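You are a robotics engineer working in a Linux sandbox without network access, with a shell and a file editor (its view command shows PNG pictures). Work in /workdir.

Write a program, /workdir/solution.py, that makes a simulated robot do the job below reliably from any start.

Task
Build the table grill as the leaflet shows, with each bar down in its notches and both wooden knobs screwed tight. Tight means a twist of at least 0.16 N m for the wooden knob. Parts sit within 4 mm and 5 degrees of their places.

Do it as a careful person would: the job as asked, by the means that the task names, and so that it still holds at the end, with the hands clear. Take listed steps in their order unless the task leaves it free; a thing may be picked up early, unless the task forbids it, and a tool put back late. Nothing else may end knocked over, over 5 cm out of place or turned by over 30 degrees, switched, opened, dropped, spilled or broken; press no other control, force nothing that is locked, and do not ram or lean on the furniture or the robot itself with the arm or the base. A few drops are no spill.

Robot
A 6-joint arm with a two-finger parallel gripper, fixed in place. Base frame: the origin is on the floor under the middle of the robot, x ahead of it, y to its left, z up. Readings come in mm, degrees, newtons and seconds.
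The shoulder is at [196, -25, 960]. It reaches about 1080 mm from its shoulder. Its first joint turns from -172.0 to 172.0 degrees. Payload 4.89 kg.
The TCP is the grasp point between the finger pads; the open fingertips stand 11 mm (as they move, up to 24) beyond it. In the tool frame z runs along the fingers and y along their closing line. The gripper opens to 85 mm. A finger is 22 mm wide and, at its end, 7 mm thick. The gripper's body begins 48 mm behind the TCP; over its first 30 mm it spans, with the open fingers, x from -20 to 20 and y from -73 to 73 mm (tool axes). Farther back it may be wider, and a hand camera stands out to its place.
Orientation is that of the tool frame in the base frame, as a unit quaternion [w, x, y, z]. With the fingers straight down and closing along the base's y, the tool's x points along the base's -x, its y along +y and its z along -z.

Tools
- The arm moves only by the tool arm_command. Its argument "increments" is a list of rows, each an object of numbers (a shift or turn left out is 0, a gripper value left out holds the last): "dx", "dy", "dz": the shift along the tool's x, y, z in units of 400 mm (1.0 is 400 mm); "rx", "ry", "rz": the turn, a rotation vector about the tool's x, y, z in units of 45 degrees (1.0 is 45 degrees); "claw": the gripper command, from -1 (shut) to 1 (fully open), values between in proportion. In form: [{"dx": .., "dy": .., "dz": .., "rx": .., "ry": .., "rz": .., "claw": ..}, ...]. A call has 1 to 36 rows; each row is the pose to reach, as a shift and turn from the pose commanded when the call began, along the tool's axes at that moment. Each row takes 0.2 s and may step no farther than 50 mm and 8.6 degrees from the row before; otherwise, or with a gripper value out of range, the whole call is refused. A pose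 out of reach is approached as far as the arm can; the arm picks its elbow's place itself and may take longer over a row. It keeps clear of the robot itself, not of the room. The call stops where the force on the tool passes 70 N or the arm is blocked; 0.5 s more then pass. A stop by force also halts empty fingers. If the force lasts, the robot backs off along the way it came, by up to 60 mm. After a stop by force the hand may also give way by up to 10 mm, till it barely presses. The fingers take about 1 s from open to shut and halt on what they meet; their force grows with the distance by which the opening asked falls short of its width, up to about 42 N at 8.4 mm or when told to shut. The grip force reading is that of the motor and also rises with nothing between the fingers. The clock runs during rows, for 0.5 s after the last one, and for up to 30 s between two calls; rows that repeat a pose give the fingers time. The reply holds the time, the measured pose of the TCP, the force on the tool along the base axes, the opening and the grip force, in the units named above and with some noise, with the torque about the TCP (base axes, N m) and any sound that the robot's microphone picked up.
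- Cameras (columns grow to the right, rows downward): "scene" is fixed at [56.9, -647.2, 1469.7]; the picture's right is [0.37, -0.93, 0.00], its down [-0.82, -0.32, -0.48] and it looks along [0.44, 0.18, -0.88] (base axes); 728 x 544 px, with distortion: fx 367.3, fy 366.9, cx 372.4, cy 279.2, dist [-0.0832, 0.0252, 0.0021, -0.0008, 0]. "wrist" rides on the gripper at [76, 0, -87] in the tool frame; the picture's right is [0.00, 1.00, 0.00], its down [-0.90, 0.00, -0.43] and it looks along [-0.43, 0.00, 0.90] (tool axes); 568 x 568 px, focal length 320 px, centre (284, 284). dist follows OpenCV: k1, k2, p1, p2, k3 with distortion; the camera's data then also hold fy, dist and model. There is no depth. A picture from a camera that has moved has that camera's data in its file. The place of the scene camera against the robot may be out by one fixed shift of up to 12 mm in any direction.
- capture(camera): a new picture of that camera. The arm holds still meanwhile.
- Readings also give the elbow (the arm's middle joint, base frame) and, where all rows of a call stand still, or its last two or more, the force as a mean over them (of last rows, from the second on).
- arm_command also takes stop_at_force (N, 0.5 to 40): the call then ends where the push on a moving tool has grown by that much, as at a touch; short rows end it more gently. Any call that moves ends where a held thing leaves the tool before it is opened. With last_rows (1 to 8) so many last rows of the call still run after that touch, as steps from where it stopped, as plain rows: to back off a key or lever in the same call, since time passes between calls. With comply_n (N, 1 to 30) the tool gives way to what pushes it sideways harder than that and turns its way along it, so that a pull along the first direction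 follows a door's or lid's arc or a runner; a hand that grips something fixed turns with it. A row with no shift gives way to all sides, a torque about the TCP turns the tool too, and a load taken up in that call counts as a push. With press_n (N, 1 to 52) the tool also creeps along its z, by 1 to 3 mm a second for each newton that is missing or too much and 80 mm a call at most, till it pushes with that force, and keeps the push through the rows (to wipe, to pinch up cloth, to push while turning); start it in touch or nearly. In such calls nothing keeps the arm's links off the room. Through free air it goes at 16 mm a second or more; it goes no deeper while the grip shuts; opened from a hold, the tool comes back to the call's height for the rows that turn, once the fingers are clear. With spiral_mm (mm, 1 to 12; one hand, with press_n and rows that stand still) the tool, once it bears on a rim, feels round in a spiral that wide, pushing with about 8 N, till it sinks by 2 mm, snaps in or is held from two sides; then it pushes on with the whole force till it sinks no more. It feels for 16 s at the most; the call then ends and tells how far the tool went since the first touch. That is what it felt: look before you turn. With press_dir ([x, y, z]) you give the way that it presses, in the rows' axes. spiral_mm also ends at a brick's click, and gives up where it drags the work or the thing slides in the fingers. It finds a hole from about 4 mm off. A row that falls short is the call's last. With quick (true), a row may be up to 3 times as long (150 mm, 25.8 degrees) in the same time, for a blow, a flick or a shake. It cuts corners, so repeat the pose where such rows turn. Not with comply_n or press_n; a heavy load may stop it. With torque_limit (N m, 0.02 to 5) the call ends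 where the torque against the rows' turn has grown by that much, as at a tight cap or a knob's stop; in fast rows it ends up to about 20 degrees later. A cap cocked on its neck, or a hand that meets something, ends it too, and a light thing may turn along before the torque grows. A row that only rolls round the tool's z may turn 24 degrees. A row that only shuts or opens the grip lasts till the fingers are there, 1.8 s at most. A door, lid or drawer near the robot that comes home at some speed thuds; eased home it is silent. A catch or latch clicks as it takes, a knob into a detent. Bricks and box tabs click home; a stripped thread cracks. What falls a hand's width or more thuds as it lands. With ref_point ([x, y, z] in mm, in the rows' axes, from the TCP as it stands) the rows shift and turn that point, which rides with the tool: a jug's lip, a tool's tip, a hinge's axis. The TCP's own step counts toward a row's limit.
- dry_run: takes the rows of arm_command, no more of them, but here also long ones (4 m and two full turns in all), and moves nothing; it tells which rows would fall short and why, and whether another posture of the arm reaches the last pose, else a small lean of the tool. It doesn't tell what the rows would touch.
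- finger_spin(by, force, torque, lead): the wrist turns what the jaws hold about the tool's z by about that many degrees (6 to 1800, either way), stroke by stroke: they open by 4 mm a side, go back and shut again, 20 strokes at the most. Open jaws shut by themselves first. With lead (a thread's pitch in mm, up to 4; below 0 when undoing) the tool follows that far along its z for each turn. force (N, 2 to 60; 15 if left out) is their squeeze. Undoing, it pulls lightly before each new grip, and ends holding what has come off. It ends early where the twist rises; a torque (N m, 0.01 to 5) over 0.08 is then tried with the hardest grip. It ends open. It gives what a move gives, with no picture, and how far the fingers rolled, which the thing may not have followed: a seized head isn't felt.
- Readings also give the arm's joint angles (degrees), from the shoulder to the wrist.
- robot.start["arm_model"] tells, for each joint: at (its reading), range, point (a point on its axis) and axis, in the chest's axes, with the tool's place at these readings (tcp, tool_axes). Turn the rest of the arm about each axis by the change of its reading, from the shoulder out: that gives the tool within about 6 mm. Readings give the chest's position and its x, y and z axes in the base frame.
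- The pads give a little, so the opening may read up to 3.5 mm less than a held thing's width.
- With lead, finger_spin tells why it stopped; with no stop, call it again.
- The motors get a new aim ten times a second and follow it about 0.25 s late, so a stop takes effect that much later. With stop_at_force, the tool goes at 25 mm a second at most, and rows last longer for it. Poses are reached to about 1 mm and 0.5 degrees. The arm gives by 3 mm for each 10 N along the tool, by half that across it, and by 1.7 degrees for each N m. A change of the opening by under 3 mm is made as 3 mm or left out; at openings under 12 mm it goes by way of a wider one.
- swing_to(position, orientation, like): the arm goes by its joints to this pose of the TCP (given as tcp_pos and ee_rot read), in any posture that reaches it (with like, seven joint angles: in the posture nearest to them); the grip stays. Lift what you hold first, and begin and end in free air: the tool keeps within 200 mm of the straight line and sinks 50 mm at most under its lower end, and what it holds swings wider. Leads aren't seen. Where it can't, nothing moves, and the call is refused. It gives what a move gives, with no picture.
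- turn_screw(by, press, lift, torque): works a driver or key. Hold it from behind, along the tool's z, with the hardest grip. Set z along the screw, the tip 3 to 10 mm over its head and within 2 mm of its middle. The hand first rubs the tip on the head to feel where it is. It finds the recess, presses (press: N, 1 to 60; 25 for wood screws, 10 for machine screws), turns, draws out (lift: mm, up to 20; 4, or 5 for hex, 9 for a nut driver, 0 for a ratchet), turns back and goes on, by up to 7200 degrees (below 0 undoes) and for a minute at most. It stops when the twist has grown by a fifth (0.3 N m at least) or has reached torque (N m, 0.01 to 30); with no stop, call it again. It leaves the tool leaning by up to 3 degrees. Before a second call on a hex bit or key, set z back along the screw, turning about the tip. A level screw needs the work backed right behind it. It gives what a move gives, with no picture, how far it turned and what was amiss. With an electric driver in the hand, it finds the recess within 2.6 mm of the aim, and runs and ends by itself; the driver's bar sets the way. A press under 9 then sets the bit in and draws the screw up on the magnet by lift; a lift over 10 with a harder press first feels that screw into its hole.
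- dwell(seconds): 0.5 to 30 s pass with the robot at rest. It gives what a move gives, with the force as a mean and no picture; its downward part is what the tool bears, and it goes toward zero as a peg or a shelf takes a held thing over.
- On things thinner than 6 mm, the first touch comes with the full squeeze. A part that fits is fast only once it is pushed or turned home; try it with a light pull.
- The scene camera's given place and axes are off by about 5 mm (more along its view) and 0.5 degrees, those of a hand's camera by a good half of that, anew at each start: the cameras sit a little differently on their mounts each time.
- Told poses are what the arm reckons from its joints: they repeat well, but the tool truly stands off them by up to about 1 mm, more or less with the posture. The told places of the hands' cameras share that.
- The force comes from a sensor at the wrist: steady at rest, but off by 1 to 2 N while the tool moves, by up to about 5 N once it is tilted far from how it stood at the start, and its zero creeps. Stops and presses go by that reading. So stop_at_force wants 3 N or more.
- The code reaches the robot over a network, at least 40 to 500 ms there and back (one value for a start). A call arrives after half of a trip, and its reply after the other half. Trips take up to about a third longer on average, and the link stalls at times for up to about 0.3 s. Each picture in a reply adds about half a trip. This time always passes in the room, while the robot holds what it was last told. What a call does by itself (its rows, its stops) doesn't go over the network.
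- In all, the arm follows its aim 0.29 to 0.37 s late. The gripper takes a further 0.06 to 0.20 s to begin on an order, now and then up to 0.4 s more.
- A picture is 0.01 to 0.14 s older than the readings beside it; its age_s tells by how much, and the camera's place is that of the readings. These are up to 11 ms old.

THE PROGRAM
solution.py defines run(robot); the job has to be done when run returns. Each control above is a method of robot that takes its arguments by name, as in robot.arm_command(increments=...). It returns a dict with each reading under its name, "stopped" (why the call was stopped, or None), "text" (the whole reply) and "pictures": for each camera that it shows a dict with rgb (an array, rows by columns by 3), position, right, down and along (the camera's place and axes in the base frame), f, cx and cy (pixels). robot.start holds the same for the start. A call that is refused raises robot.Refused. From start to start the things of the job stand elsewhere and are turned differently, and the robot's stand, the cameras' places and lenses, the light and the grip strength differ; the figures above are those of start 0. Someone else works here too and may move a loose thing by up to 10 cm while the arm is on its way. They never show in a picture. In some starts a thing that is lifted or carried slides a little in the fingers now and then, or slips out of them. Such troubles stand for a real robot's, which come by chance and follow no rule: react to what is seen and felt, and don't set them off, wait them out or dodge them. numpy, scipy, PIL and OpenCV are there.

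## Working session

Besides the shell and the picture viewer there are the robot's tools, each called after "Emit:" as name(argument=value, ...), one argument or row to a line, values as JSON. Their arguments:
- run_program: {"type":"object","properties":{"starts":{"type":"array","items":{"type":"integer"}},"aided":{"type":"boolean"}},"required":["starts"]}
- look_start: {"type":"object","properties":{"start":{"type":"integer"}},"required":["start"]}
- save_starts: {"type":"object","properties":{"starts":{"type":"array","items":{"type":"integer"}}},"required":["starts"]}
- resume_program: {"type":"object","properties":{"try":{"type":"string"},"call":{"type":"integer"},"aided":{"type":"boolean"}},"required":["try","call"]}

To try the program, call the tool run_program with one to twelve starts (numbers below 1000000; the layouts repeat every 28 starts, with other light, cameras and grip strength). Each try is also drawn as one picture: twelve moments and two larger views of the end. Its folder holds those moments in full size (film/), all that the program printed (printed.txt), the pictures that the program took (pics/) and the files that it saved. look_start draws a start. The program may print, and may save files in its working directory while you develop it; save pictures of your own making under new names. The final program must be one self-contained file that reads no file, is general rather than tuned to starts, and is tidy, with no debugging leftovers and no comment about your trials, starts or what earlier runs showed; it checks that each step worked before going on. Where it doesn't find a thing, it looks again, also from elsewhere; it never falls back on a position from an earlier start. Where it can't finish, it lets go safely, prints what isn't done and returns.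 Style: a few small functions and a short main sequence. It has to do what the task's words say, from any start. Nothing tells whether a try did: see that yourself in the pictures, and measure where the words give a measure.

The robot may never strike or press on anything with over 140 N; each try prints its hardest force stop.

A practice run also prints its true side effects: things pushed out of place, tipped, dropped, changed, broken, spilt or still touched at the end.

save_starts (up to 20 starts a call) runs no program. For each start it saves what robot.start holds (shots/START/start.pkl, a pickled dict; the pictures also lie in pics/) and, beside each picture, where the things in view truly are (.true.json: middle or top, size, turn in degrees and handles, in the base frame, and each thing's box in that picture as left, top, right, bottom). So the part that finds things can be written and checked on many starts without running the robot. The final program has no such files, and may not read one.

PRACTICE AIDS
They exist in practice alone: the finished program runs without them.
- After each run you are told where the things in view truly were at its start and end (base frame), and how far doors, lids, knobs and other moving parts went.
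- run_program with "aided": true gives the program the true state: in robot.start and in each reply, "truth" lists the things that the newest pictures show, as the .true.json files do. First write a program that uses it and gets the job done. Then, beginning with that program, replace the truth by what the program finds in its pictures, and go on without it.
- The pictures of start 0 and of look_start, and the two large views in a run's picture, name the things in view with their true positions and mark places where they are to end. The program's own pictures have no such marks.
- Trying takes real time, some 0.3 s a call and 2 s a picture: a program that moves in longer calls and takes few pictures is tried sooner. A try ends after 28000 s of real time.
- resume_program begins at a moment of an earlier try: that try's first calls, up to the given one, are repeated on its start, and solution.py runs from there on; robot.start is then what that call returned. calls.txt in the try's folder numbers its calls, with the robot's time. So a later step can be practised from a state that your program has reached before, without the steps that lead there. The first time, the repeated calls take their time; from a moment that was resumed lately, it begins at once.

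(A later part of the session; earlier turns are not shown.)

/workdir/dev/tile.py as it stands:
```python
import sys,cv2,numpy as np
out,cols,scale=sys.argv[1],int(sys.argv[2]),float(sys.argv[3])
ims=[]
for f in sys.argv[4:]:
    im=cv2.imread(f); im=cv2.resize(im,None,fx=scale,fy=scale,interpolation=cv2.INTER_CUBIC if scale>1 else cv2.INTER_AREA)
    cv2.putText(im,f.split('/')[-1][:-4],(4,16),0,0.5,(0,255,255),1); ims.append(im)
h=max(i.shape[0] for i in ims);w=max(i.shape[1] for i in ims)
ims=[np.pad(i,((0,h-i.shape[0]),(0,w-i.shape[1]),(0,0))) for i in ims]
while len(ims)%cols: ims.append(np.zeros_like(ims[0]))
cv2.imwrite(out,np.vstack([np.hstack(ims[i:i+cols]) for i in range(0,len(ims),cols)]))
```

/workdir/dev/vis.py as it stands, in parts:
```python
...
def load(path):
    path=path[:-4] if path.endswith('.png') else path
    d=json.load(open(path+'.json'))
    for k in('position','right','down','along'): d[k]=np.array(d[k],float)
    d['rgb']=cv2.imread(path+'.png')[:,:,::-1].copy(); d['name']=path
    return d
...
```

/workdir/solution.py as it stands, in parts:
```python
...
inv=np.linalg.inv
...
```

View /workdir/dev/layouts.png

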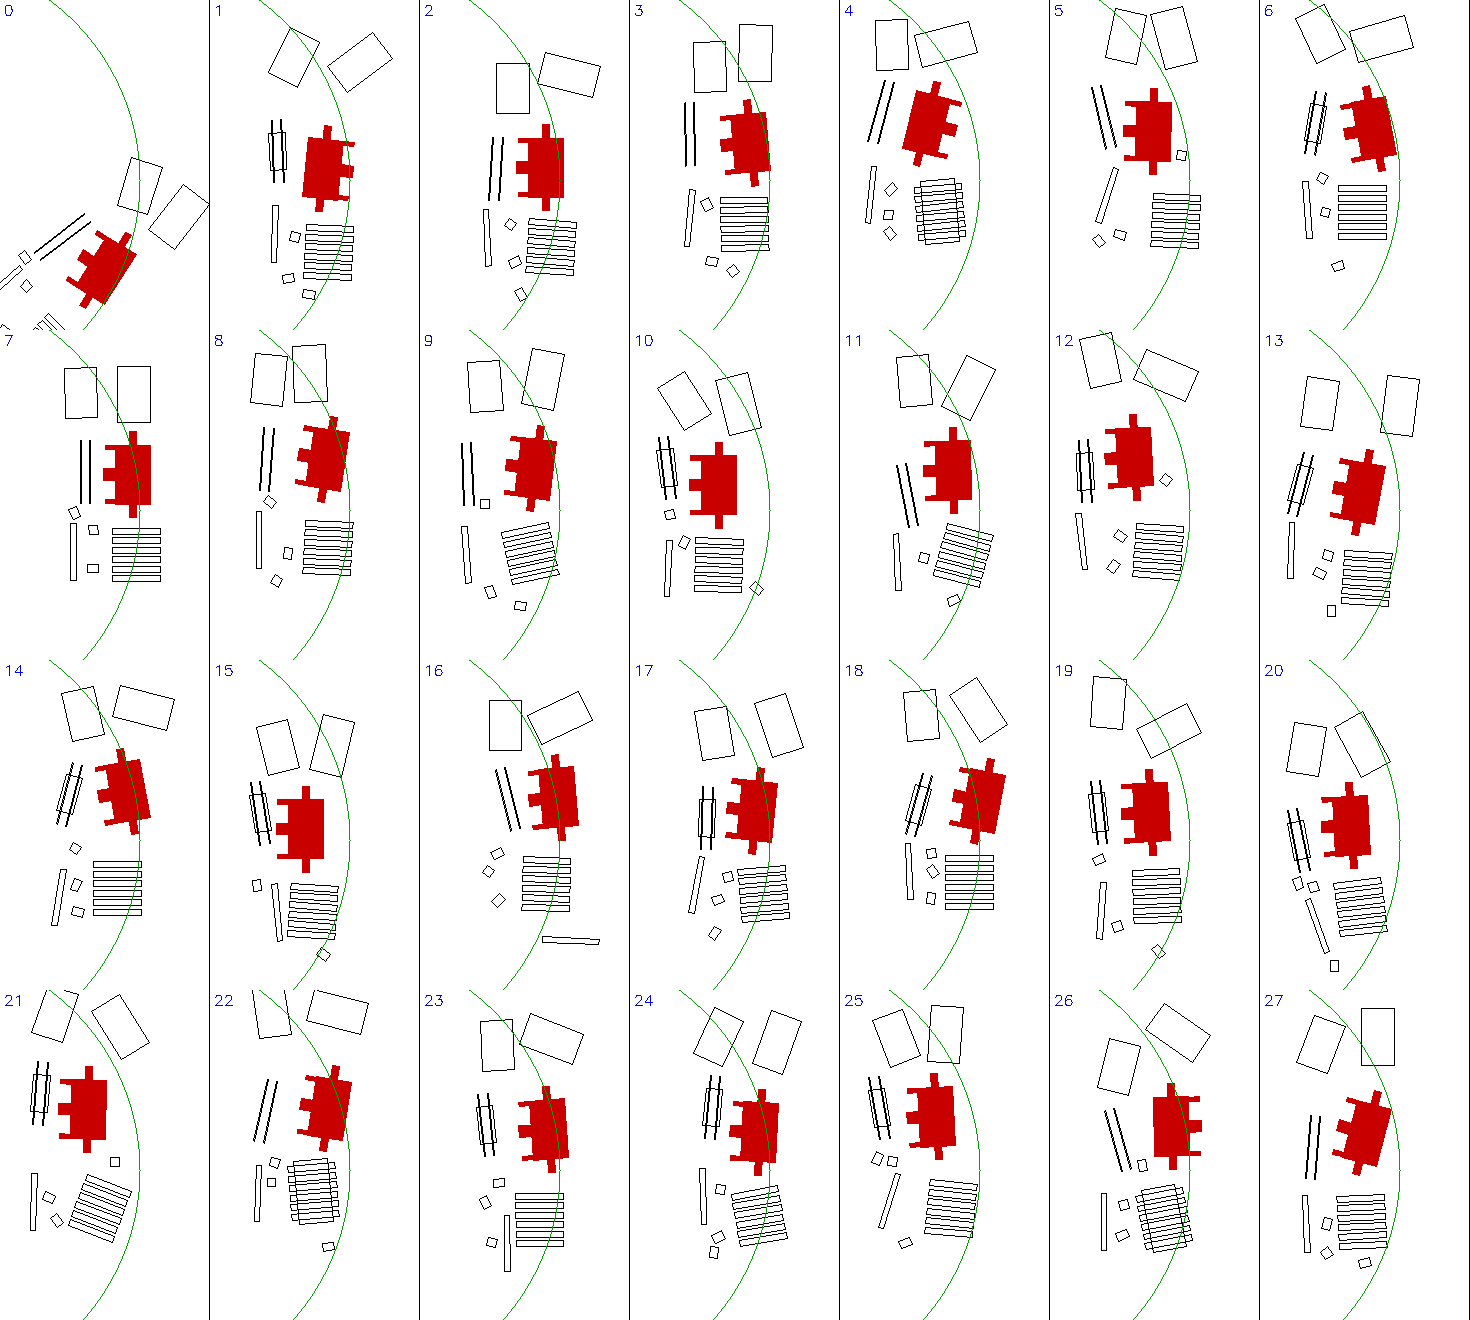

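```bash
cd /workdir; python3 -c "
import pickle,numpy as np
for s in range(28):
    d=pickle.load(open(f'shots/{s}/start.pkl','rb')); print(s,d['tcp_pos'],d['ee_rot'],d['joint angles'],d['chest position'],d['pictures']['wrist']['f'],d['pictures']['wrist']['rgb'].shape, [k for k in d['pictures']['wrist'] if k not in ('rgb','position','right','down','along','f','cx','cy')])
"; cat runs/012_start10/calls.txt | tail -30 | cut -c1-200
```

```text
0 [95.5, -552.8, 1119.1] [0.0, 0.0, 1.0, 0.0] [-100.3, 6.2, 0.0, 86.9, 93.2, 90.0, -100.3] [-0.2, -0.1, 960.0] 320.2 (568, 568, 3) ['age_s']
1 [413.2, 188.4, 1051.5] [0.0, 0.0, 1.0, 0.0] [8.5, -14.6, 0.0, 116.1, 101.5, 90.0, 8.5] [0.2, 0.0, 960.1] 320.2 (568, 568, 3) ['age_s']
2 [473.1, 247.2, 1098.0] [0.001, 0.0, 1.0, 0.001] [14.7, -3.7, 0.0, 100.2, 96.6, 89.9, 14.7] [-0.1, -0.0, 960.0] 320.2 (568, 568, 3) ['age_s']
3 [471.6, -330.1, 1059.7] [0.0, 0.0, 1.0, 0.0] [-53.5, 3.6, 0.0, 98.5, 102.2, 90.0, -53.5] [-0.0, -0.0, 960.1] 320.2 (568, 568, 3) ['age_s']
4 [599.0, -30.2, 1112.1] [0.0, 0.0, 1.0, -0.001] [-17.6, 4.3, 0.0, 90.0, 94.3, 90.1, -17.6] [0.0, 0.0, 959.9] 320.2 (568, 568, 3) ['age_s']
5 [395.5, -353.7, 1071.2] [0.0, 0.0, 1.0, 0.0] [-62.5, -2.2, 0.0, 102.7, 100.5, 90.0, -62.4] [-0.3, 0.0, 959.9] 320.2 (568, 568, 3) ['age_s']
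6 [525.5, 293.7, 1077.5] [0.001, -0.001, 1.0, -0.001] [18.2, 6.3, 0.0, 92.9, 99.3, 90.1, 18.1] [-0.1, -0.1, 960.1] 320.2 (568, 568, 3) ['age_s']
7 [490.1, -279.8, 1080.5] [0.0, 0.001, 1.0, 0.0] [-48.1, 1.2, 0.0, 98.0, 99.2, 90.0, -48.1] [-0.0, 0.0, 960.1] 320.2 (568, 568, 3) ['age_s']
8 [404.8, -346.1, 1049.3] [0.0, 0.0, 1.0, 0.0] [-61.0, -1.5, 0.0, 105.3, 103.8, 90.0, -61.0] [-0.1, -0.0, 960.0] 320.2 (568, 568, 3) ['age_s']
9 [403.6, -401.0, 1022.3] [-0.001, 0.0, 1.0, 0.0] [-64.1, 5.0, 0.0, 102.6, 107.6, 90.0, -64.1] [0.0, 0.0, 959.9] 320.2 (568, 568, 3) ['age_s']
10 [524.0, -38.1, 1115.0] [0.0, 0.0, 1.0, 0.0] [-21.4, -6.1, 0.0, 99.9, 93.7, 90.0, -21.4] [-0.0, -0.1, 960.0] 320.2 (568, 568, 3) ['age_s']
11 [468.2, -276.3, 1029.8] [0.0, 0.0, 1.0, 0.0] [-49.9, -0.1, 0.0, 106.9, 106.7, 90.0, -49.9] [-0.1, 0.2, 960.1] 320.2 (568, 568, 3) ['age_s']
12 [548.3, 44.2, 1116.7] [0.001, 0.001, 1.0, 0.0] [-10.7, -2.7, 0.0, 96.5, 93.9, 89.9, -10.7] [0.0, 0.1, 960.0] 320.2 (568, 568, 3) ['age_s']
13 [519.6, 108.4, 1112.2] [0.0, 0.0, 1.0, 0.0] [-3.2, -5.1, 0.0, 99.4, 94.2, 90.0, -3.2] [-0.0, 0.0, 960.1] 320.2 (568, 568, 3) ['age_s']
14 [559.8, -21.3, 1062.8] [0.0, 0.0, 1.0, 0.0] [-18.0, -0.2, 0.0, 102.0, 101.8, 90.0, -17.9] [0.1, -0.1, 960.1] 320.2 (568, 568, 3) ['age_s']
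15 [585.3, 240.2, 1068.3] [0.0, 0.0, 1.0, 0.0] [11.1, 10.3, 0.0, 89.7, 100.0, 90.0, 11.2] [-0.1, 0.1, 960.0] 320.2 (568, 568, 3) ['age_s']
16 [473.3, 170.6, 1120.6] [0.0, 0.0, 1.0, 0.0] [5.0, -8.8, 0.0, 101.4, 92.6, 90.0, 5.0] [-0.0, 0.0, 960.0] 320.2 (568, 568, 3) ['age_s']
17 [512.6, 170.5, 1113.4] [0.0, 0.0, 1.0, 0.0] [4.6, -3.6, 0.0, 97.8, 94.2, 90.0, 4.5] [0.0, -0.1, 959.9] 320.2 (568, 568, 3) ['age_s']
18 [614.9, 2.8, 1082.5] [0.0, 0.001, 1.0, 0.0] [-13.7, 6.9, 0.0, 91.6, 98.4, 90.0, -13.6] [0.1, -0.1, 960.0] 320.2 (568, 568, 3) ['age_s']
19 [557.2, -58.3, 1086.7] [0.0, 0.0, 1.0, 0.0] [-22.2, -0.7, 0.0, 99.0, 98.3, 90.0, -22.2] [0.2, -0.2, 959.9] 320.2 (568, 568, 3) ['age_s']
20 [560.0, 19.5, 1042.9] [-0.001, 0.0, 1.0, 0.001] [-13.3, 0.4, 0.0, 104.3, 104.7, 90.0, -13.3] [-0.1, -0.0, 960.0] 320.2 (568, 568, 3) ['age_s']
21 [395.8, 300.1, 1059.3] [0.0, 0.0, 1.0, 0.0] [24.5, -7.2, 0.0, 109.1, 101.8, 90.0, 24.4] [0.1, -0.1, 960.1] 320.2 (568, 568, 3) ['age_s']
22 [465.2, -128.5, 1039.0] [0.0, -0.001, 1.0, 0.0] [-36.0, -10.4, 0.0, 114.7, 104.4, 90.0, -36.1] [0.0, -0.1, 960.1] 320.2 (568, 568, 3) ['age_s']
23 [547.0, 334.2, 1114.0] [0.0, 0.0, 1.0, 0.0] [21.4, 11.3, 0.0, 81.7, 93.1, 90.0, 21.4] [-0.1, -0.1, 960.1] 320.2 (568, 568, 3) ['age_s']
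24 [530.1, 182.5, 1084.5] [0.0, 0.0, 1.0, 0.0] [5.8, -0.2, 0.0, 98.8, 98.6, 90.0, 5.8] [-0.1, 0.0, 959.8] 320.2 (568, 568, 3) ['age_s']
25 [555.0, 76.3, 1033.5] [0.0, 0.001, 1.0, 0.0] [-6.7, 0.9, 0.0, 105.4, 106.2, 90.0, -6.7] [-0.0, -0.2, 959.9] 320.2 (568, 568, 3) ['age_s']
26 [601.8, -152.1, 1104.7] [0.0, 0.0, 1.0, 0.0] [-29.4, 7.6, 0.0, 87.5, 95.1, 90.0, -29.5] [-0.0, -0.0, 960.0] 320.2 (568, 568, 3) ['age_s']
27 [420.5, -270.9, 1085.5] [0.0, -0.003, 1.0, 0.0] [-54.2, -7.8, 0.0, 105.6, 97.8, 90.0, -54.5] [-0.1, -0.1, 959.9] 320.2 (568, 568, 3) ['age_s']
23 35.0 s capture
24 37.3 s arm_command
25 37.4 s capture
26 68.6 s finger_spin
27 68.7 s capture
28 99.5 s finger_spin
29 100.6 s dwell
30 169.7 s finger_spin
31 169.8 s capture
32 220.6 s finger_spin
33 220.7 s capture
34 222.2 s arm_command
35 223.2 s arm_command
36 223.3 s capture
37 224.7 s arm_command
38 224.8 s capture
39 226.3 s arm_command
40 227.5 s arm_command
41 230.4 s arm_command
42 232.0 s arm_command
43 233.4 s arm_command
44 235.0 s arm_command
45 235.2 s capture
46 237.0 s arm_command
47 237.1 s capture
48 239.8 s arm_command
49 239.9 s capture
50 241.6 s arm_command
51 242.8 s arm_command
52 242.9 s capture
```

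View /workdir/runs/005_start4/pics/011_wrist.png

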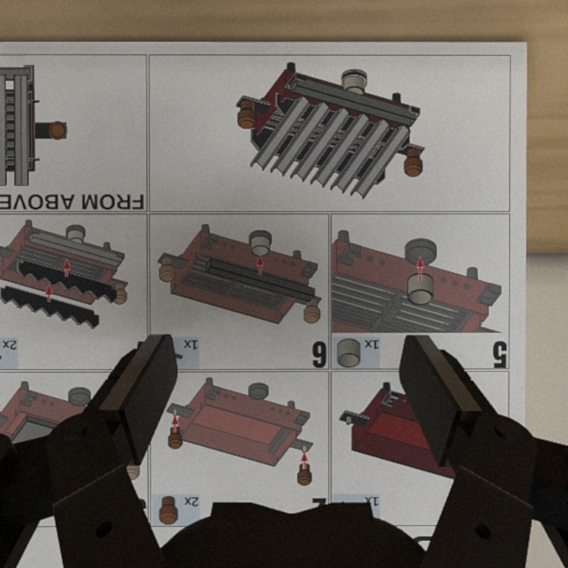

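```bash
mkdir -p /workdir/src; cd /workdir; cat > src/a_geom.py <<'EOF'
"""Builds the table grill: knobs, ash pan, coal grate, drip cup, gutter, combs and bars.

Poses are 4x4 matrices in the base frame (mm). Parts are found by matching their models to the
wrist camera's pictures, and every step is checked the same way before the next one begins.
"""
from functools import lru_cache
from itertools import product

import cv2
import numpy as np
from numpy.linalg import inv, norm
from scipy.spatial import ConvexHull
from scipy.spatial.transform import Rotation


# ---------------------------------------------------------------- poses

def frame(xyz=(0, 0, 0), yaw=0, pitch=0, roll=0):
    T = np.eye(4)
    T[:3, :3] = Rotation.from_euler("ZYX", [yaw, pitch, roll], degrees=True).as_matrix()
    T[:3, 3] = xyz
    return T


def screw(v):
    """The pose of a shift (mm) and a rotation vector (degrees), given as six numbers."""
    T = np.eye(4)
    T[:3, :3] = Rotation.from_rotvec(v[3:], degrees=True).as_matrix()
    T[:3, 3] = v[:3]
    return T


def unscrew(T):
    return np.r_[T[:3, 3], Rotation.from_matrix(T[:3, :3]).as_rotvec(degrees=True)]


def apply(T, points):
    return np.asarray(points, float) @ T[:3, :3].T + T[:3, 3]


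def raised(T, height):
    return frame((0, 0, height)) @ T


def tool(xyz, yaw=0, tilt=0):
    """A hand pointing down, leaning about its closing line (below 0: the camera side is up)."""
    return frame(xyz, yaw, 180 - tilt)


def line(A, B, mm=45, degrees=8):
    """Evenly spaced poses from A (left out) to B."""
    v = unscrew(inv(A) @ B)
    n = int(max(norm(v[:3]) / mm, norm(v[3:]) / degrees)) + 1
    return [A @ screw(v * i / n) for i in range(1, n + 1)]

EOF
cat > src/c_arm.py <<'EOF'

# ---------------------------------------------------------------- arm

SHOULDER = np.array([60, 0, 960])
UPPER_ARM, FOREARM, SIDE, WRIST, TOOL = 425, 392, 134, 100, 242
FLIP = frame(pitch=180)


def bearing(T):
    return np.degrees(np.arctan2(T[1, 3], T[0, 3] - SHOULDER[0]))


def radius(T):
    return norm(T[:2, 3] - SHOULDER[:2])


def links(q):
    """The frames of the forearm's start and end, of the wrist and of the TCP at joint angles q."""
    elbow = frame(SHOULDER, q[0], q[1]) @ frame((0, 0, UPPER_ARM), pitch=q[2])
    end = elbow @ frame((0, 0, FOREARM), pitch=-q[3])
    wrist = end @ frame((WRIST, SIDE, 0), roll=90 - q[4])
    return elbow, end, wrist, wrist @ frame((0, 0, -TOOL), -q[5]) @ FLIP


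def joints(T):
    """The joint angles that reach T with the elbow up, or None."""
    x, y, z = T[:3, 3] - TOOL * T[:3, 2] - SHOULDER
    out = np.sqrt(max(x * x + y * y - SIDE ** 2, 1))
    turn = np.degrees(np.arctan2(y, x) - np.arctan2(SIDE, out))
    pitch, roll, spin = Rotation.from_matrix((frame(yaw=-turn) @ T @ FLIP)[:3, :3]).as_euler("YXZ", degrees=True)
    out, z = out - WRIST * np.cos(np.radians(pitch)), z + WRIST * np.sin(np.radians(pitch))
    bend = np.arccos(np.clip((out ** 2 + z ** 2 - UPPER_ARM ** 2 - FOREARM ** 2) / (2 * UPPER_ARM * FOREARM), -1, 1))
    lift = np.arctan2(out, z) - np.arctan2(FOREARM * np.sin(bend), UPPER_ARM + FOREARM * np.cos(bend))
    lift, bend = np.degrees([lift, bend])
    if 12 < bend < 145 and -95 < pitch < 50 and abs(roll) < 68 and abs(spin) < 171:
        return np.array([turn, lift, bend, lift + bend - pitch, 90 - roll, -spin])


def drawn_in(T, limit=2000):
    """T, moved towards the robot until it is in reach and within the given radius."""
    step = frame(yaw=bearing(T)) @ frame((-5, 0, 0)) @ frame(yaw=-bearing(T))
    while radius(T) > 400:
        if radius(T) <= limit and joints(T) is not None:
            return T
        T = step @ T


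class Arm:
    def __init__(self, robot):
        self.robot, self.width = robot, 85
        self.note(robot.start, True)

    def note(self, reply, halted=False):
        w, x, y, z = reply["ee_rot"]
        self.reply, self.pose = reply, frame(reply["tcp_pos"])
        self.pose[:3, :3] = Rotation.from_quat([x, y, z, w]).as_matrix()
        if halted or "out of reach" in reply["text"]:
            self.aim = self.pose

    def follow(self, poses, width=None, **limits):
        """Moves through the poses; False if the move was cut short."""
        self.width = self.width if width is None else width
        for first in range(0, len(poses), 20):
            part = poses[first:first + 20]
            rows = [np.r_[unscrew(inv(self.aim) @ T) / np.repeat([400, 45], 3), self.width / 42.5 - 1] for T in part]
            rows = [dict(zip(("dx", "dy", "dz", "rx", "ry", "rz", "claw"), row.tolist())) for row in rows]
            reply = self.robot.arm_command(increments=rows, **limits)
            self.aim = part[-1]
            self.note(reply, bool(reply["stopped"]))
            if reply["stopped"]:
                return False
        return True

    def swing(self, A, B):
        """Poses from A to B by way of the joints, which keeps them inside their ranges."""
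        qa, qb = joints(A), joints(B)
        for n in range(1, 100):
            poses = [links(qa + (qb - qa) * i / n)[-1] for i in range(n + 1)]
            if all(len(line(P, Q)) == 1 for P, Q in zip(poses, poses[1:])):
                return poses[1:]
EOF
cat > dev/ex4.py <<'EOF'

def run(robot):
    import json
    a=Arm(robot); truth={}
    def note(rep):
        for t in rep.get('truth',[]):
            k=(t['name'],tuple(t['centre'])); truth[k]=t
    def look(T):
        T=drawn_in(T); a.follow(a.swing(a.aim,T)); r=robot.capture(camera='wrist'); note(r)
        print(a.reply['time'],np.round(unscrew(inv(T)@a.pose),2),a.reply['stopped'],np.round(joints(a.pose),1),a.reply['joint angles'])
    note(robot.start)
    look(tool((620,0,1130),0,20))
    fb=[t for t in truth.values() if t['name']=='grill firebox'][0]
    B=frame(fb['centre'][:2]+[750],fb['yaw'])@frame((0,24.5,0)); b=bearing(B)
    for d in range(-42,39,16): look(frame((60,0,0),b+d)@tool((770,0,1130),90))
    F=frame(B[:3,3],b)
    for xyz,yaw,tilt in (((-30,0,200),90,0),((-170,0,190),0,22),((-30,0,200),-90,0),((-120,90,190),-220,-28)):
        look(F@tool(xyz,yaw,tilt))
    json.dump(list(truth.values()),open('truth.json','w'))
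EOF
cat src/a_geom.py src/c_arm.py dev/ex4.py > solution.py
python3 -c "
from solution import *
np.set_printoptions(precision=2,suppress=True)
print(links([-100.3, 6.2, 86.9, 93.2, 90.0, -100.3])[-1])
T=tool((700,100,900),40,20); q=joints(T); print(q, abs(links(q)[-1]-T).max()); print(tool((0,0,0),0,20))
F=frame((950,160,750),10)
for xyz,yaw,tilt in (((-30,0,200),90,0),((-170,0,190),0,22),((-30,0,200),-90,0),((-120,90,190),-220,-28)):
    T=drawn_in(F@tool(xyz,yaw,tilt)); print(joints(T),T[:3,3],T[:3,2])
"
```

```text
[[  -1.     -0.     -0.     95.69]
 [   0.      1.     -0.   -553.04]
 [   0.     -0.     -1.   1119.49]
 [   0.      0.      0.      1.  ]]
[ -8.75  22.48 106.89 142.86  75.1  -46.98] 3.410605131648481e-13
[[-0.94  0.    0.34  0.  ]
 [ 0.    1.    0.    0.  ]
 [-0.34  0.   -0.94  0.  ]
 [ 0.    0.    0.    1.  ]]
[  1.38  61.35  24.53  85.87  90.   -98.62] [920.46 154.79 950.  ] [-0.  0. -1.]
[ -1.75  28.52  93.16 143.26  85.63 -10.91] [782.58 130.48 940.  ] [ 0.37  0.07 -0.93]
[ 1.38 61.35 24.53 85.87 90.   81.38] [920.46 154.79 950.  ] [ 0. -0. -1.]
[  12.62   37.99   78.98  138.33  108.54 -140.91] [816.19 227.79 940.  ] [ 0.41 -0.23 -0.88]
```

Emit:
run_program(
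  starts=[0,1,5,16],
  aided=true,
)

```text
start 0: the program ran to its end; ended at 39 s after 23 calls; force stops 0; side effects: none; picture: runs/013_start0/film.png
truly, at the start (base frame, mm): grill firebox middle [802.0, -349.0, 793.0], turned -122.0 degrees; ash pan middle [959.0, -25.0, 759.0], turned -107.0 degrees; coal grate middle [1116.0, -149.0, 760.0], turned 52.0 degrees; notched comb middle [638.0, -214.0, 781.0], turned -142.0 degrees; notched comb middle [662.0, -244.0, 781.0], turned -142.0 degrees; grill bar middle [654.0, -610.0, 791.0], turned -135.0 degrees; grill bar middle [627.0, -637.0, 791.0], turned -135.0 degrees; grill bar middle [601.0, -664.0, 791.0], turned -135.0 degrees; grill bar middle [574.0, -691.0, 791.0], turned -135.0 degrees; grill bar middle [547.0, -718.0, 791.0], turned -135.0 degrees; grill bar middle [520.0, -745.0, 791.0], turned -135.0 degrees; drip cup middle [506.0, -425.0, 765.0], turned -46.0 degrees; fat gutter middle [399.0, -425.0, 759.0], turned -139.0 degrees; wooden knob middle [501.0, -311.0, 766.0], turned 128.0 degrees; wooden knob middle [417.0, -604.0, 766.0], turned -41.0 degrees
truly, at the end (base frame, mm): grill firebox middle [802.0, -349.0, 793.0], turned -122.0 degrees; ash pan middle [959.0, -25.0, 759.0], turned -107.0 degrees; coal grate middle [1116.0, -149.0, 760.0], turned 52.0 degrees; notched comb middle [638.0, -214.0, 781.0], turned -142.0 degrees; notched comb middle [662.0, -244.0, 781.0], turned -142.0 degrees; grill bar middle [654.0, -610.0, 791.0], turned -135.0 degrees; grill bar middle [627.0, -637.0, 791.0], turned -135.0 degrees; grill bar middle [601.0, -664.0, 791.0], turned -135.0 degrees; grill bar middle [574.0, -691.0, 791.0], turned -135.0 degrees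; grill bar middle [547.0, -718.0, 791.0], turned -135.0 degrees; grill bar middle [520.0, -745.0, 791.0], turned -135.0 degrees; drip cup middle [506.0, -425.0, 765.0], turned -46.0 degrees; fat gutter middle [399.0, -425.0, 759.0], turned -139.0 degrees; wooden knob middle [501.0, -311.0, 766.0], turned 128.0 degrees; wooden knob middle [417.0, -604.0, 766.0], turned -41.0 degrees; comb stand middle [650.0, -229.0, 758.0], turned -142.0 degrees
4.7 [-0.65  0.3   0.56  0.23  0.19 -0.04] None [-16.1  -3.  101.8 117.9  84.8 -15.2] [-16.1, -3.0, 0.0, 101.8, 117.9, 84.8, -15.3]
9.6 [ 0.21  0.2   0.2  -0.11 -0.02  0.24] None [-77.4  40.7  36.1  76.7  90.  -99.8] [-77.4, 40.6, 0.0, 36.2, 76.7, 90.0, -99.8]
11.4 [-1.15  0.19  0.2  -0.    0.   -0.18] None [ -61.3   40.5   36.4   76.9   90.  -100.1] [-61.4, 40.6, 0.0, 36.3, 76.8, 90.0, -100.2]
13.3 [-0.28  0.13  0.2  -0.16  0.31 -0.06] None [ -45.3   40.7   36.    76.6   90.3 -100. ] [-45.3, 40.7, 0.0, 36.1, 76.7, 90.3, -100.0]
15.2 [-0.21  0.01  0.1   0.05  0.32  0.15] None [-29.3  40.5  36.4  77.   90.3 -99.8] [-29.3, 40.5, 0.0, 36.4, 77.0, 90.3, -99.8]
17.1 [-0.51 -0.22  0.4   0.08  0.08 -0.15] None [ -13.3   40.5   36.4   77.1   90.1 -100.1] [-13.4, 40.5, 0.0, 36.5, 77.1, 90.1, -100.0]
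19.7 [ 1.22 -0.22  0.7  -0.07 -0.09  0.11] None [   2.5   40.7   36.2   76.8   89.9 -100. ] [2.5, 40.7, 0.0, 36.1, 76.7, 89.9, -100.0]
24.0 [-0.43  0.07 -0.4  -0.1  -0.06  0.09] None [-34.8  47.9  49.9  97.6  90.  -99.4] [-34.8, 47.9, 0.0, 49.9, 97.7, 89.9, -99.3]
28.1 [ 0.03 -0.4   0.31  0.15 -0.12  0.25] None [-38.6  21.5 104.1 147.2  85.2 -12.1] [-38.7, 21.5, 0.0, 104.1, 147.3, 85.2, -12.1]
31.4 [-0.79  0.62  0.9  -0.12  0.19  0.19] None [-35.   47.9  50.1  98.   89.8  80.6] [-35.0, 47.9, 0.0, 50.0, 97.9, 89.8, 80.6]
38.9 [ 0.36 -0.21  0.64 -0.04  0.14 -0.25] None [ -22.8   31.    91.   143.5  108.7 -141.2] [-22.7, 31.1, 0.0, 91.0, 143.4, 108.7, -141.1]

start 1: the program ran to its end; ended at 34 s after 23 calls; force stops 0; side effects: none; picture: runs/013_start1/film.png
truly, at the start (base frame, mm): grill firebox middle [877.0, 42.0, 793.0], turned 84.0 degrees; ash pan middle [736.0, 490.0, 759.0], turned 63.0 degrees; coal grate middle [1000.0, 471.0, 760.0], turned -143.0 degrees; notched comb middle [652.0, 114.0, 781.0], turned -88.0 degrees; notched comb middle [690.0, 115.0, 781.0], turned -88.0 degrees; grill bar middle [880.0, -195.0, 791.0], turned -93.0 degrees; grill bar middle [878.0, -233.0, 791.0], turned -93.0 degrees; grill bar middle [876.0, -271.0, 791.0], turned -93.0 degrees; grill bar middle [874.0, -309.0, 791.0], turned -93.0 degrees; grill bar middle [872.0, -347.0, 791.0], turned -93.0 degrees; grill bar middle [870.0, -385.0, 791.0], turned -93.0 degrees; drip cup middle [741.0, -229.0, 765.0], turned -104.0 degrees; fat gutter middle [659.0, -217.0, 759.0], turned 88.0 degrees; wooden knob middle [796.0, -458.0, 766.0], turned -7.0 degrees; wooden knob middle [713.0, -394.0, 766.0], turned -172.0 degrees; comb stand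 middle [671.0, 114.0, 758.0], turned -88.0 degrees
truly, at the end (base frame, mm): grill firebox middle [877.0, 42.0, 793.0], turned 84.0 degrees; ash pan middle [736.0, 490.0, 759.0], turned 63.0 degrees; coal grate middle [1000.0, 471.0, 760.0], turned -143.0 degrees; notched comb middle [652.0, 114.0, 781.0], turned -88.0 degrees; notched comb middle [690.0, 115.0, 781.0], turned -88.0 degrees; grill bar middle [880.0, -195.0, 791.0], turned -93.0 degrees; grill bar middle [878.0, -233.0, 791.0], turned -93.0 degrees; grill bar middle [876.0, -271.0, 791.0], turned -93.0 degrees; grill bar middle [874.0, -309.0, 791.0], turned -93.0 degrees; grill bar middle [872.0, -347.0, 791.0], turned -93.0 degrees; grill bar middle [870.0, -385.0, 791.0], turned -93.0 degrees; drip cup middle [741.0, -229.0, 765.0], turned -104.0 degrees; fat gutter middle [659.0, -217.0, 759.0], turned 88.0 degrees; wooden knob middle [796.0, -458.0, 766.0], turned -7.0 degrees; wooden knob middle [713.0, -394.0, 766.0], turned -172.0 degrees; comb stand middle [671.0, 114.0, 758.0], turned -88.0 degrees
2.2 [-0.   -0.3   0.   -0.11  0.08  0.02] None [-16.4  -3.2 101.9 117.9  84.4 -15.4] [-16.4, -3.2, 0.0, 101.9, 117.8, 84.4, -15.4]
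5.5 [ 0.76  0.47  0.1  -0.   -0.26 -0.12] None [ -48.9   40.5   36.4   76.9   89.7 -100.3] [-48.9, 40.5, 0.0, 36.3, 76.8, 89.8, -100.2]
7.6 [-0.7   0.32 -0.3  -0.06  0.1   0.06] None [-32.7  40.6  36.2  76.7  90.1 -99.9] [-32.7, 40.6, 0.0, 36.2, 76.8, 90.1, -99.9]
9.5 [-0.21  0.24 -0.1   0.16 -0.01  0.03] None [ -16.8   40.4   36.6   77.2   90.  -100. ] [-16.8, 40.4, 0.0, 36.7, 77.2, 89.9, -100.0]
11.6 [-0.12 -0.27 -0.5   0.09 -0.07 -0.03] None [  -0.8   40.6   36.2   76.9   89.9 -100.1] [-0.8, 40.6, 0.0, 36.1, 76.8, 89.9, -100.1]
13.5 [-0.21  0.36 -0.5  -0.01  0.41  0.05] None [ 15.3  40.5  36.3  76.9  90.4 -99.8] [15.3, 40.6, 0.0, 36.2, 76.8, 90.4, -99.8]
15.5 [-0.28  0.42 -0.1  -0.26 -0.01 -0.01] None [  31.2   40.8   35.9   76.4   90.  -100. ] [31.2, 40.7, 0.0, 35.9, 76.4, 90.0, -100.0]
19.1 [ 0.28 -0.   -0.6   0.08 -0.08 -0.02] None [  -6.9   39.7   64.3  104.    89.9 -100.2] [-6.9, 39.6, 0.0, 64.4, 104.1, 89.9, -100.1]
22.4 [-0.04 -0.32  0.12  0.03 -0.03 -0.06] None [-11.4  15.6 112.5 149.4  84.6 -13.6] [-11.3, 15.6, 0.0, 112.5, 149.6, 84.6, -13.5]
25.8 [-0.07 -0.09 -0.6  -0.07 -0.25 -0.18] None [ -6.8  39.7  64.3 104.1  90.2  79.8] [-6.9, 39.7, 0.0, 64.3, 104.0, 90.1, 79.7]
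33.6 [ 0.43  0.35 -0.45  0.19  0.   -0.09] None [   5.9   25.2  100.2  146.9  108.4 -140.9] [5.9, 25.2, 0.0, 100.2, 146.9, 108.4, -140.9]

start 5: the program ran to its end; ended at 41 s after 23 calls; force stops 0; side effects: none; picture: runs/013_start5/film.png
truly, at the start (base frame, mm): grill firebox middle [789.0, 195.0, 793.0], turned -91.0 degrees; ash pan middle [704.0, 575.0, 759.0], turned 78.0 degrees; coal grate middle [896.0, 568.0, 760.0], turned -75.0 degrees; notched comb middle [597.0, 247.0, 781.0], turned -77.0 degrees; notched comb middle [634.0, 255.0, 781.0], turned -77.0 degrees; grill bar middle [908.0, -69.0, 791.0], turned -93.0 degrees; grill bar middle [906.0, -107.0, 791.0], turned -93.0 degrees; grill bar middle [904.0, -145.0, 791.0], turned -93.0 degrees; grill bar middle [902.0, -183.0, 791.0], turned -93.0 degrees; grill bar middle [900.0, -221.0, 791.0], turned -93.0 degrees; grill bar middle [899.0, -259.0, 791.0], turned -93.0 degrees; drip cup middle [926.0, 99.0, 765.0], turned 86.0 degrees; fat gutter middle [629.0, -63.0, 759.0], turned -108.0 degrees; wooden knob middle [596.0, -244.0, 766.0], turned 130.0 degrees; wooden knob middle [680.0, -219.0, 766.0], turned 161.0 degrees
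truly, at the end (base frame, mm): grill firebox middle [789.0, 195.0, 793.0], turned -91.0 degrees; ash pan middle [704.0, 575.0, 759.0], turned 78.0 degrees; coal grate middle [896.0, 568.0, 760.0], turned -75.0 degrees; notched comb middle [597.0, 247.0, 781.0], turned -77.0 degrees; notched comb middle [634.0, 255.0, 781.0], turned -77.0 degrees; grill bar middle [908.0, -69.0, 791.0], turned -93.0 degrees; grill bar middle [906.0, -107.0, 791.0], turned -93.0 degrees; grill bar middle [904.0, -145.0, 791.0], turned -93.0 degrees; grill bar middle [902.0, -183.0, 791.0], turned -93.0 degrees; grill bar middle [900.0, -221.0, 791.0], turned -93.0 degrees; grill bar middle [899.0, -259.0, 791.0], turned -93.0 degrees; drip cup middle [926.0, 99.0, 765.0], turned 86.0 degrees; fat gutter middle [629.0, -63.0, 759.0], turned -108.0 degrees; comb stand middle [615.0, 251.0, 758.0], turned -77.0 degrees; leaflet middle [1077.0, 193.0, 883.0], turned -90.0 degrees
3.2 [-0.38 -0.1   0.14  0.25  0.08  0.07] None [-16.2  -3.1 101.9 118.   84.8 -15.2] [-16.2, -3.1, 0.0, 101.9, 118.0, 84.8, -15.2]
6.5 [ 0.22  0.41 -0.5   0.12 -0.2  -0.29] None [ -37.6   40.4   36.5   77.    89.8 -100.4] [-37.6, 40.5, 0.0, 36.4, 76.9, 89.8, -100.3]
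9.7 [ 1.2  -0.16 -0.3   0.02  0.16  0.09] None [ -21.6   40.6   36.1   76.8   90.2 -100. ] [-21.6, 40.7, 0.0, 36.1, 76.8, 90.2, -99.9]
12.1 [ 0.29 -0.73 -0.1  -0.01  0.16  0.02] None [  -5.5   40.8   35.9   76.7   90.2 -100. ] [-5.6, 40.7, 0.0, 36.0, 76.7, 90.1, -100.0]
15.3 [ 1.36 -0.52 -0.1  -0.32 -0.06  0.12] None [  10.4   41.1   35.3   76.1   90.  -100. ] [10.3, 41.0, 0.0, 35.4, 76.1, 90.0, -100.0]
17.7 [ 0.8  -0.6  -0.4  -0.05 -0.1   0.22] None [ 26.4  40.8  35.8  76.5  89.9 -99.9] [26.4, 40.9, 0.0, 35.7, 76.4, 89.9, -99.9]
20.2 [ 0.91 -0.18 -0.7  -0.07  0.15  0.29] None [ 42.4  40.7  35.9  76.6  90.2 -99.7] [42.4, 40.8, 0.0, 35.7, 76.4, 90.1, -99.8]
24.2 [ 0.91 -0.85 -0.7   0.    0.    0.26] None [   4.1   37.6   67.9  105.4   90.  -100.1] [4.1, 37.6, 0.0, 67.9, 105.4, 90.0, -100.2]
28.0 [-1.2  -0.83 -0.49 -0.2  -0.24 -0.01] None [ -0.7  13.7 114.9 150.1  84.1 -14.1] [-0.7, 13.7, 0.0, 114.9, 150.0, 84.2, -14.1]
31.9 [-0.74  1.    0.1   0.11 -0.23  0.1 ] None [  4.2  37.7  67.8 105.4  90.2  79.8] [4.2, 37.6, 0.0, 67.8, 105.4, 90.2, 79.8]
40.4 [ 1.85  0.04 -0.15 -0.02 -0.11  0.2 ] None [  17.2   23.6  102.5  147.3  108.5 -140.5] [17.2, 23.5, 0.0, 102.5, 147.4, 108.5, -140.6]

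start 16: the program ran to its end; ended at 39 s after 23 calls; force stops 0; side effects: none; picture: runs/013_start16/film.png
truly, at the start (base frame, mm): grill firebox middle [930.0, 167.0, 793.0], turned -85.0 degrees; ash pan middle [741.0, 457.0, 759.0], turned -90.0 degrees; coal grate middle [960.0, 488.0, 760.0], turned 25.0 degrees; notched comb middle [735.0, 158.0, 781.0], turned -76.0 degrees; notched comb middle [771.0, 167.0, 781.0], turned -76.0 degrees; grill bar middle [908.0, -82.0, 791.0], turned -92.0 degrees; grill bar middle [907.0, -120.0, 791.0], turned -92.0 degrees; grill bar middle [906.0, -158.0, 791.0], turned -92.0 degrees; grill bar middle [905.0, -196.0, 791.0], turned -92.0 degrees; grill bar middle [904.0, -234.0, 791.0], turned -92.0 degrees; grill bar middle [903.0, -272.0, 791.0], turned -92.0 degrees; drip cup middle [675.0, -125.0, 765.0], turned -34.0 degrees; fat gutter middle [1003.0, -403.0, 759.0], turned -3.0 degrees; wooden knob middle [709.0, -55.0, 766.0], turned -152.0 degrees; wooden knob middle [713.0, -241.0, 766.0], turned -135.0 degrees
truly, at the end (base frame, mm): grill firebox middle [930.0, 167.0, 793.0], turned -85.0 degrees; ash pan middle [741.0, 457.0, 759.0], turned -90.0 degrees; coal grate middle [960.0, 488.0, 760.0], turned 25.0 degrees; notched comb middle [735.0, 158.0, 781.0], turned -76.0 degrees; notched comb middle [771.0, 167.0, 781.0], turned -76.0 degrees; grill bar middle [908.0, -82.0, 791.0], turned -92.0 degrees; grill bar middle [907.0, -120.0, 791.0], turned -92.0 degrees; grill bar middle [906.0, -158.0, 791.0], turned -92.0 degrees; grill bar middle [904.0, -234.0, 791.0], turned -92.0 degrees; grill bar middle [903.0, -272.0, 791.0], turned -92.0 degrees; drip cup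 middle [675.0, -125.0, 765.0], turned -34.0 degrees; wooden knob middle [709.0, -55.0, 766.0], turned -152.0 degrees; wooden knob middle [713.0, -241.0, 766.0], turned -135.0 degrees; comb stand middle [753.0, 162.0, 758.0], turned -76.0 degrees; leaflet middle [1211.0, 130.0, 883.0], turned -89.0 degrees
2.1 [ 0.45 -0.6   0.37 -0.25  0.08 -0.07] None [-16.5  -3.2 102.  117.9  84.2 -15.6] [-16.5, -3.2, 0.0, 102.0, 117.9, 84.2, -15.6]
5.3 [ 0.48  0.28  0.3   0.17 -0.3   0.14] None [ -41.5   40.3   36.7   77.2   89.7 -100. ] [-41.4, 40.4, 0.0, 36.5, 77.0, 89.7, -100.1]
7.8 [-0.38  0.04  0.   -0.    0.   -0.02] None [ -25.3   40.6   36.3   76.8   90.  -100. ] [-25.3, 40.6, 0.0, 36.3, 76.9, 90.0, -100.0]
11.0 [ 0.92 -0.15 -0.1  -0.    0.16  0.22] None [ -9.3  40.6  36.2  76.8  90.2 -99.8] [-9.3, 40.6, 0.0, 36.3, 76.9, 90.2, -99.8]
13.4 [ 1.38  0.2   0.4  -0.12  0.23  0.13] None [  6.7  40.6  36.2  76.8  90.2 -99.9] [6.6, 40.6, 0.0, 36.3, 76.8, 90.2, -100.0]
16.7 [-0.13  0.16  0.1  -0.1   0.05 -0.06] None [  22.7   40.7   36.1   76.7   90.1 -100.1] [22.7, 40.7, 0.0, 36.0, 76.6, 90.1, -100.1]
18.9 [-0.4  -0.12 -0.1  -0.07  0.15  0.08] None [ 38.8  40.7  36.   76.7  90.2 -99.9] [38.7, 40.7, 0.0, 36.0, 76.7, 90.2, -99.8]
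23.1 [ 0.39 -0.1   0.    0.02 -0.16 -0.16] None [  1.9  63.5  20.3  83.8  89.8 -99. ] [1.9, 63.4, 0.0, 20.4, 83.9, 89.9, -99.0]
26.7 [ 0.07  0.48 -0.03  0.09 -0.11 -0.07] None [ -1.1  29.2  92.1 143.   85.7 -11.1] [-1.2, 29.2, 0.0, 92.2, 143.0, 85.6, -11.1]
30.6 [ 0.49 -0.24 -0.3  -0.02  0.16 -0.16] None [ 1.9 63.4 20.5 83.9 89.8 81.1] [2.0, 63.4, 0.0, 20.4, 83.7, 89.9, 81.1]
38.8 [-0.19 -0.43 -0.33  0.1   0.08  0.24] None [  13.1   38.6   77.9  138.1  108.4 -140.9] [13.1, 38.6, 0.0, 77.9, 138.1, 108.5, -140.9]
```

```bash
cd /workdir; sed -i '/print(a.reply/d' dev/ex4.py; cat src/a_geom.py src/c_arm.py dev/ex4.py > solution.py; ls runs/013_start5 runs/013_start5/pics; python3 dev/tile.py dev/t.png 4 0.8 $(ls runs/013_start5/pics/*wrist.png); python3 -c "
import json
for s in (0,1,5,16):
  for t in json.load(open(f'runs/013_start{s}/truth.json')):
    if t['name'] not in ('grill bar','wooden knob','notched comb','grill firebox','ash pan','coal grate','drip cup','fat gutter'): print(s,t)
"
```

```text
runs/013_start5:
calls.txt
film
film.png
pics
printed.txt
solution.py
truth.json

runs/013_start5/pics:
000_scene.json
000_scene.png
000_wrist.json
000_wrist.png
002_wrist.json
002_wrist.png
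005_wrist.json
005_wrist.png
007_wrist.json
007_wrist.png
010_wrist.json
010_wrist.png
012_wrist.json
012_wrist.png
015_wrist.json
015_wrist.png
017_wrist.json
017_wrist.png
020_wrist.json
020_wrist.png
022_wrist.json
022_wrist.png
025_wrist.json
025_wrist.png
029_wrist.json
029_wrist.png
0 {'name': 'comb stand', 'centre': [650.0, -229.0, 758.0], 'size': [150.0, 66.0, 17.0], 'yaw': -142.0, 'tilt': 0, 'foot_top_z': [750.0, 767.0]}
0 {'name': 'bar rack', 'centre': [587.0, -678.0, 775.0], 'size': [252.0, 136.0, 51.0], 'yaw': -135.0, 'tilt': 0, 'foot_top_z': [750.0, 801.0]}
0 {'name': 'leaflet', 'centre': [983.0, -550.0, 883.0], 'size': [420.0, 193.0, 265.0], 'yaw': -131.0, 'tilt': 0, 'foot_top_z': [750.0, 1015.0]}
1 {'name': 'comb stand', 'centre': [671.0, 114.0, 758.0], 'size': [150.0, 66.0, 17.0], 'yaw': -88.0, 'tilt': 0, 'foot_top_z': [750.0, 767.0]}
1 {'name': 'bar rack', 'centre': [875.0, -290.0, 775.0], 'size': [252.0, 136.0, 51.0], 'yaw': -93.0, 'tilt': 0, 'foot_top_z': [750.0, 801.0]}
5 {'name': 'bar rack', 'centre': [903.0, -164.0, 775.0], 'size': [252.0, 136.0, 51.0], 'yaw': -93.0, 'tilt': 0, 'foot_top_z': [750.0, 801.0]}
5 {'name': 'leaflet', 'centre': [1077.0, 193.0, 883.0], 'size': [420.0, 193.0, 265.0], 'yaw': -90.0, 'tilt': 0, 'foot_top_z': [750.0, 1015.0]}
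5 {'name': 'comb stand', 'centre': [615.0, 251.0, 758.0], 'size': [150.0, 66.0, 17.0], 'yaw': -77.0, 'tilt': 0, 'foot_top_z': [750.0, 767.0]}
16 {'name': 'comb stand', 'centre': [753.0, 162.0, 758.0], 'size': [150.0, 66.0, 17.0], 'yaw': -76.0, 'tilt': 0, 'foot_top_z': [750.0, 767.0]}
16 {'name': 'bar rack', 'centre': [905.0, -177.0, 775.0], 'size': [252.0, 136.0, 51.0], 'yaw': -92.0, 'tilt': 0, 'foot_top_z': [750.0, 801.0]}
```

View /workdir/dev/t.png

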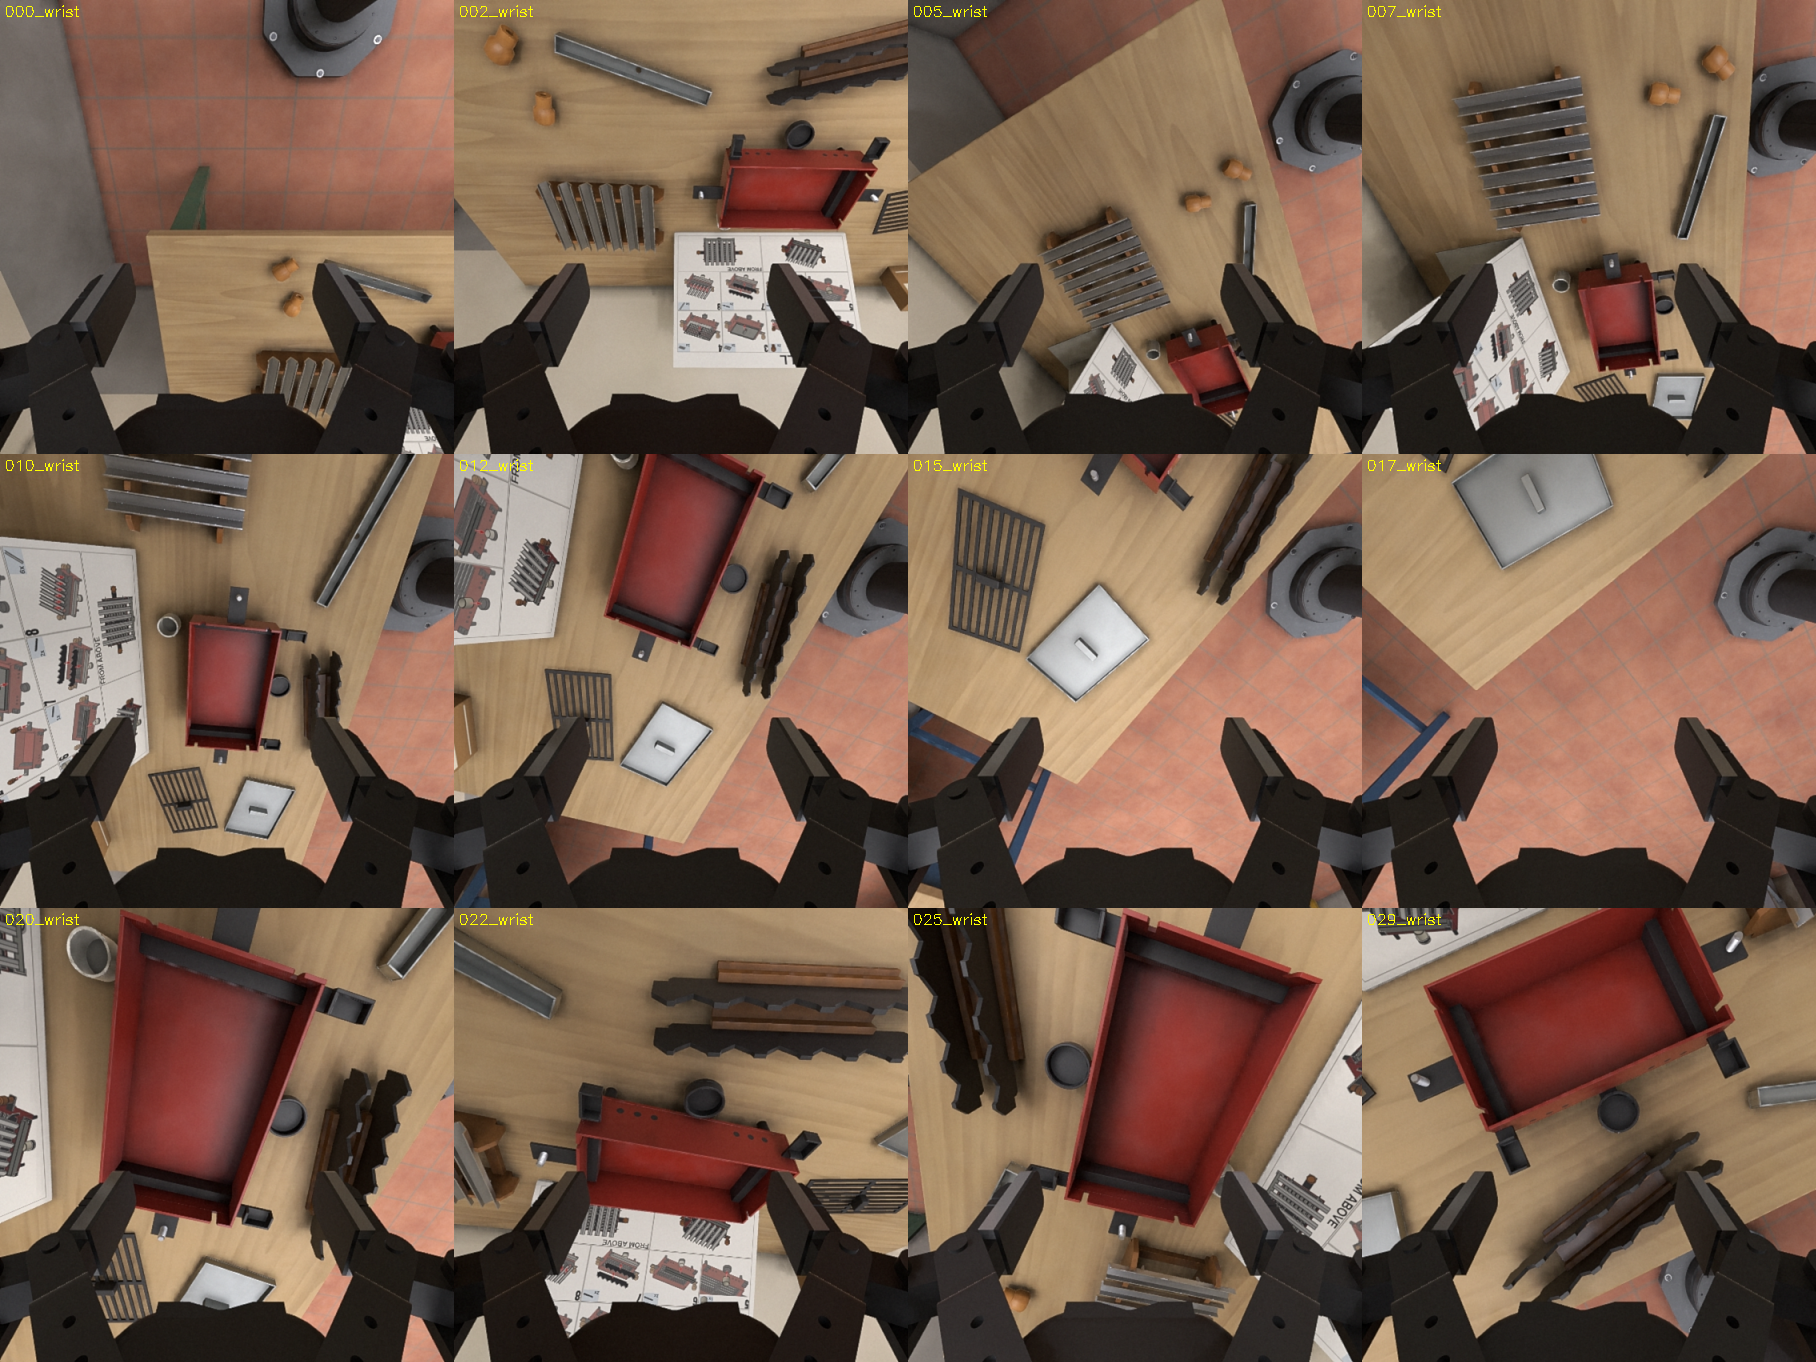

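```bash
cd /workdir; python3 - <<'EOF'
s=open('dev/ex4.py').read()
s=s.replace("for d in range(-42,39,16): look(frame((60,0,0),b+d)@tool((770,0,1130),90))","for d in range(-42,34,15): look(frame((60,0,0),b+d)@frame((800,0,1130),pitch=-10)@tool((0,0,0),90))")
s=s.replace("(((-30,0,200),90,0),((-170,0,190),0,22),((-30,0,200),-90,0),((-120,90,190),-220,-28))","(((-20,-30,230),90,0),((-130,0,210),0,22),((-20,30,230),-90,0),((-70,110,210),-120,-25))")
open('dev/ex4.py','w').write(s)
EOF
cat src/a_geom.py src/c_arm.py dev/ex4.py > solution.py
```

```text
(no output)
```

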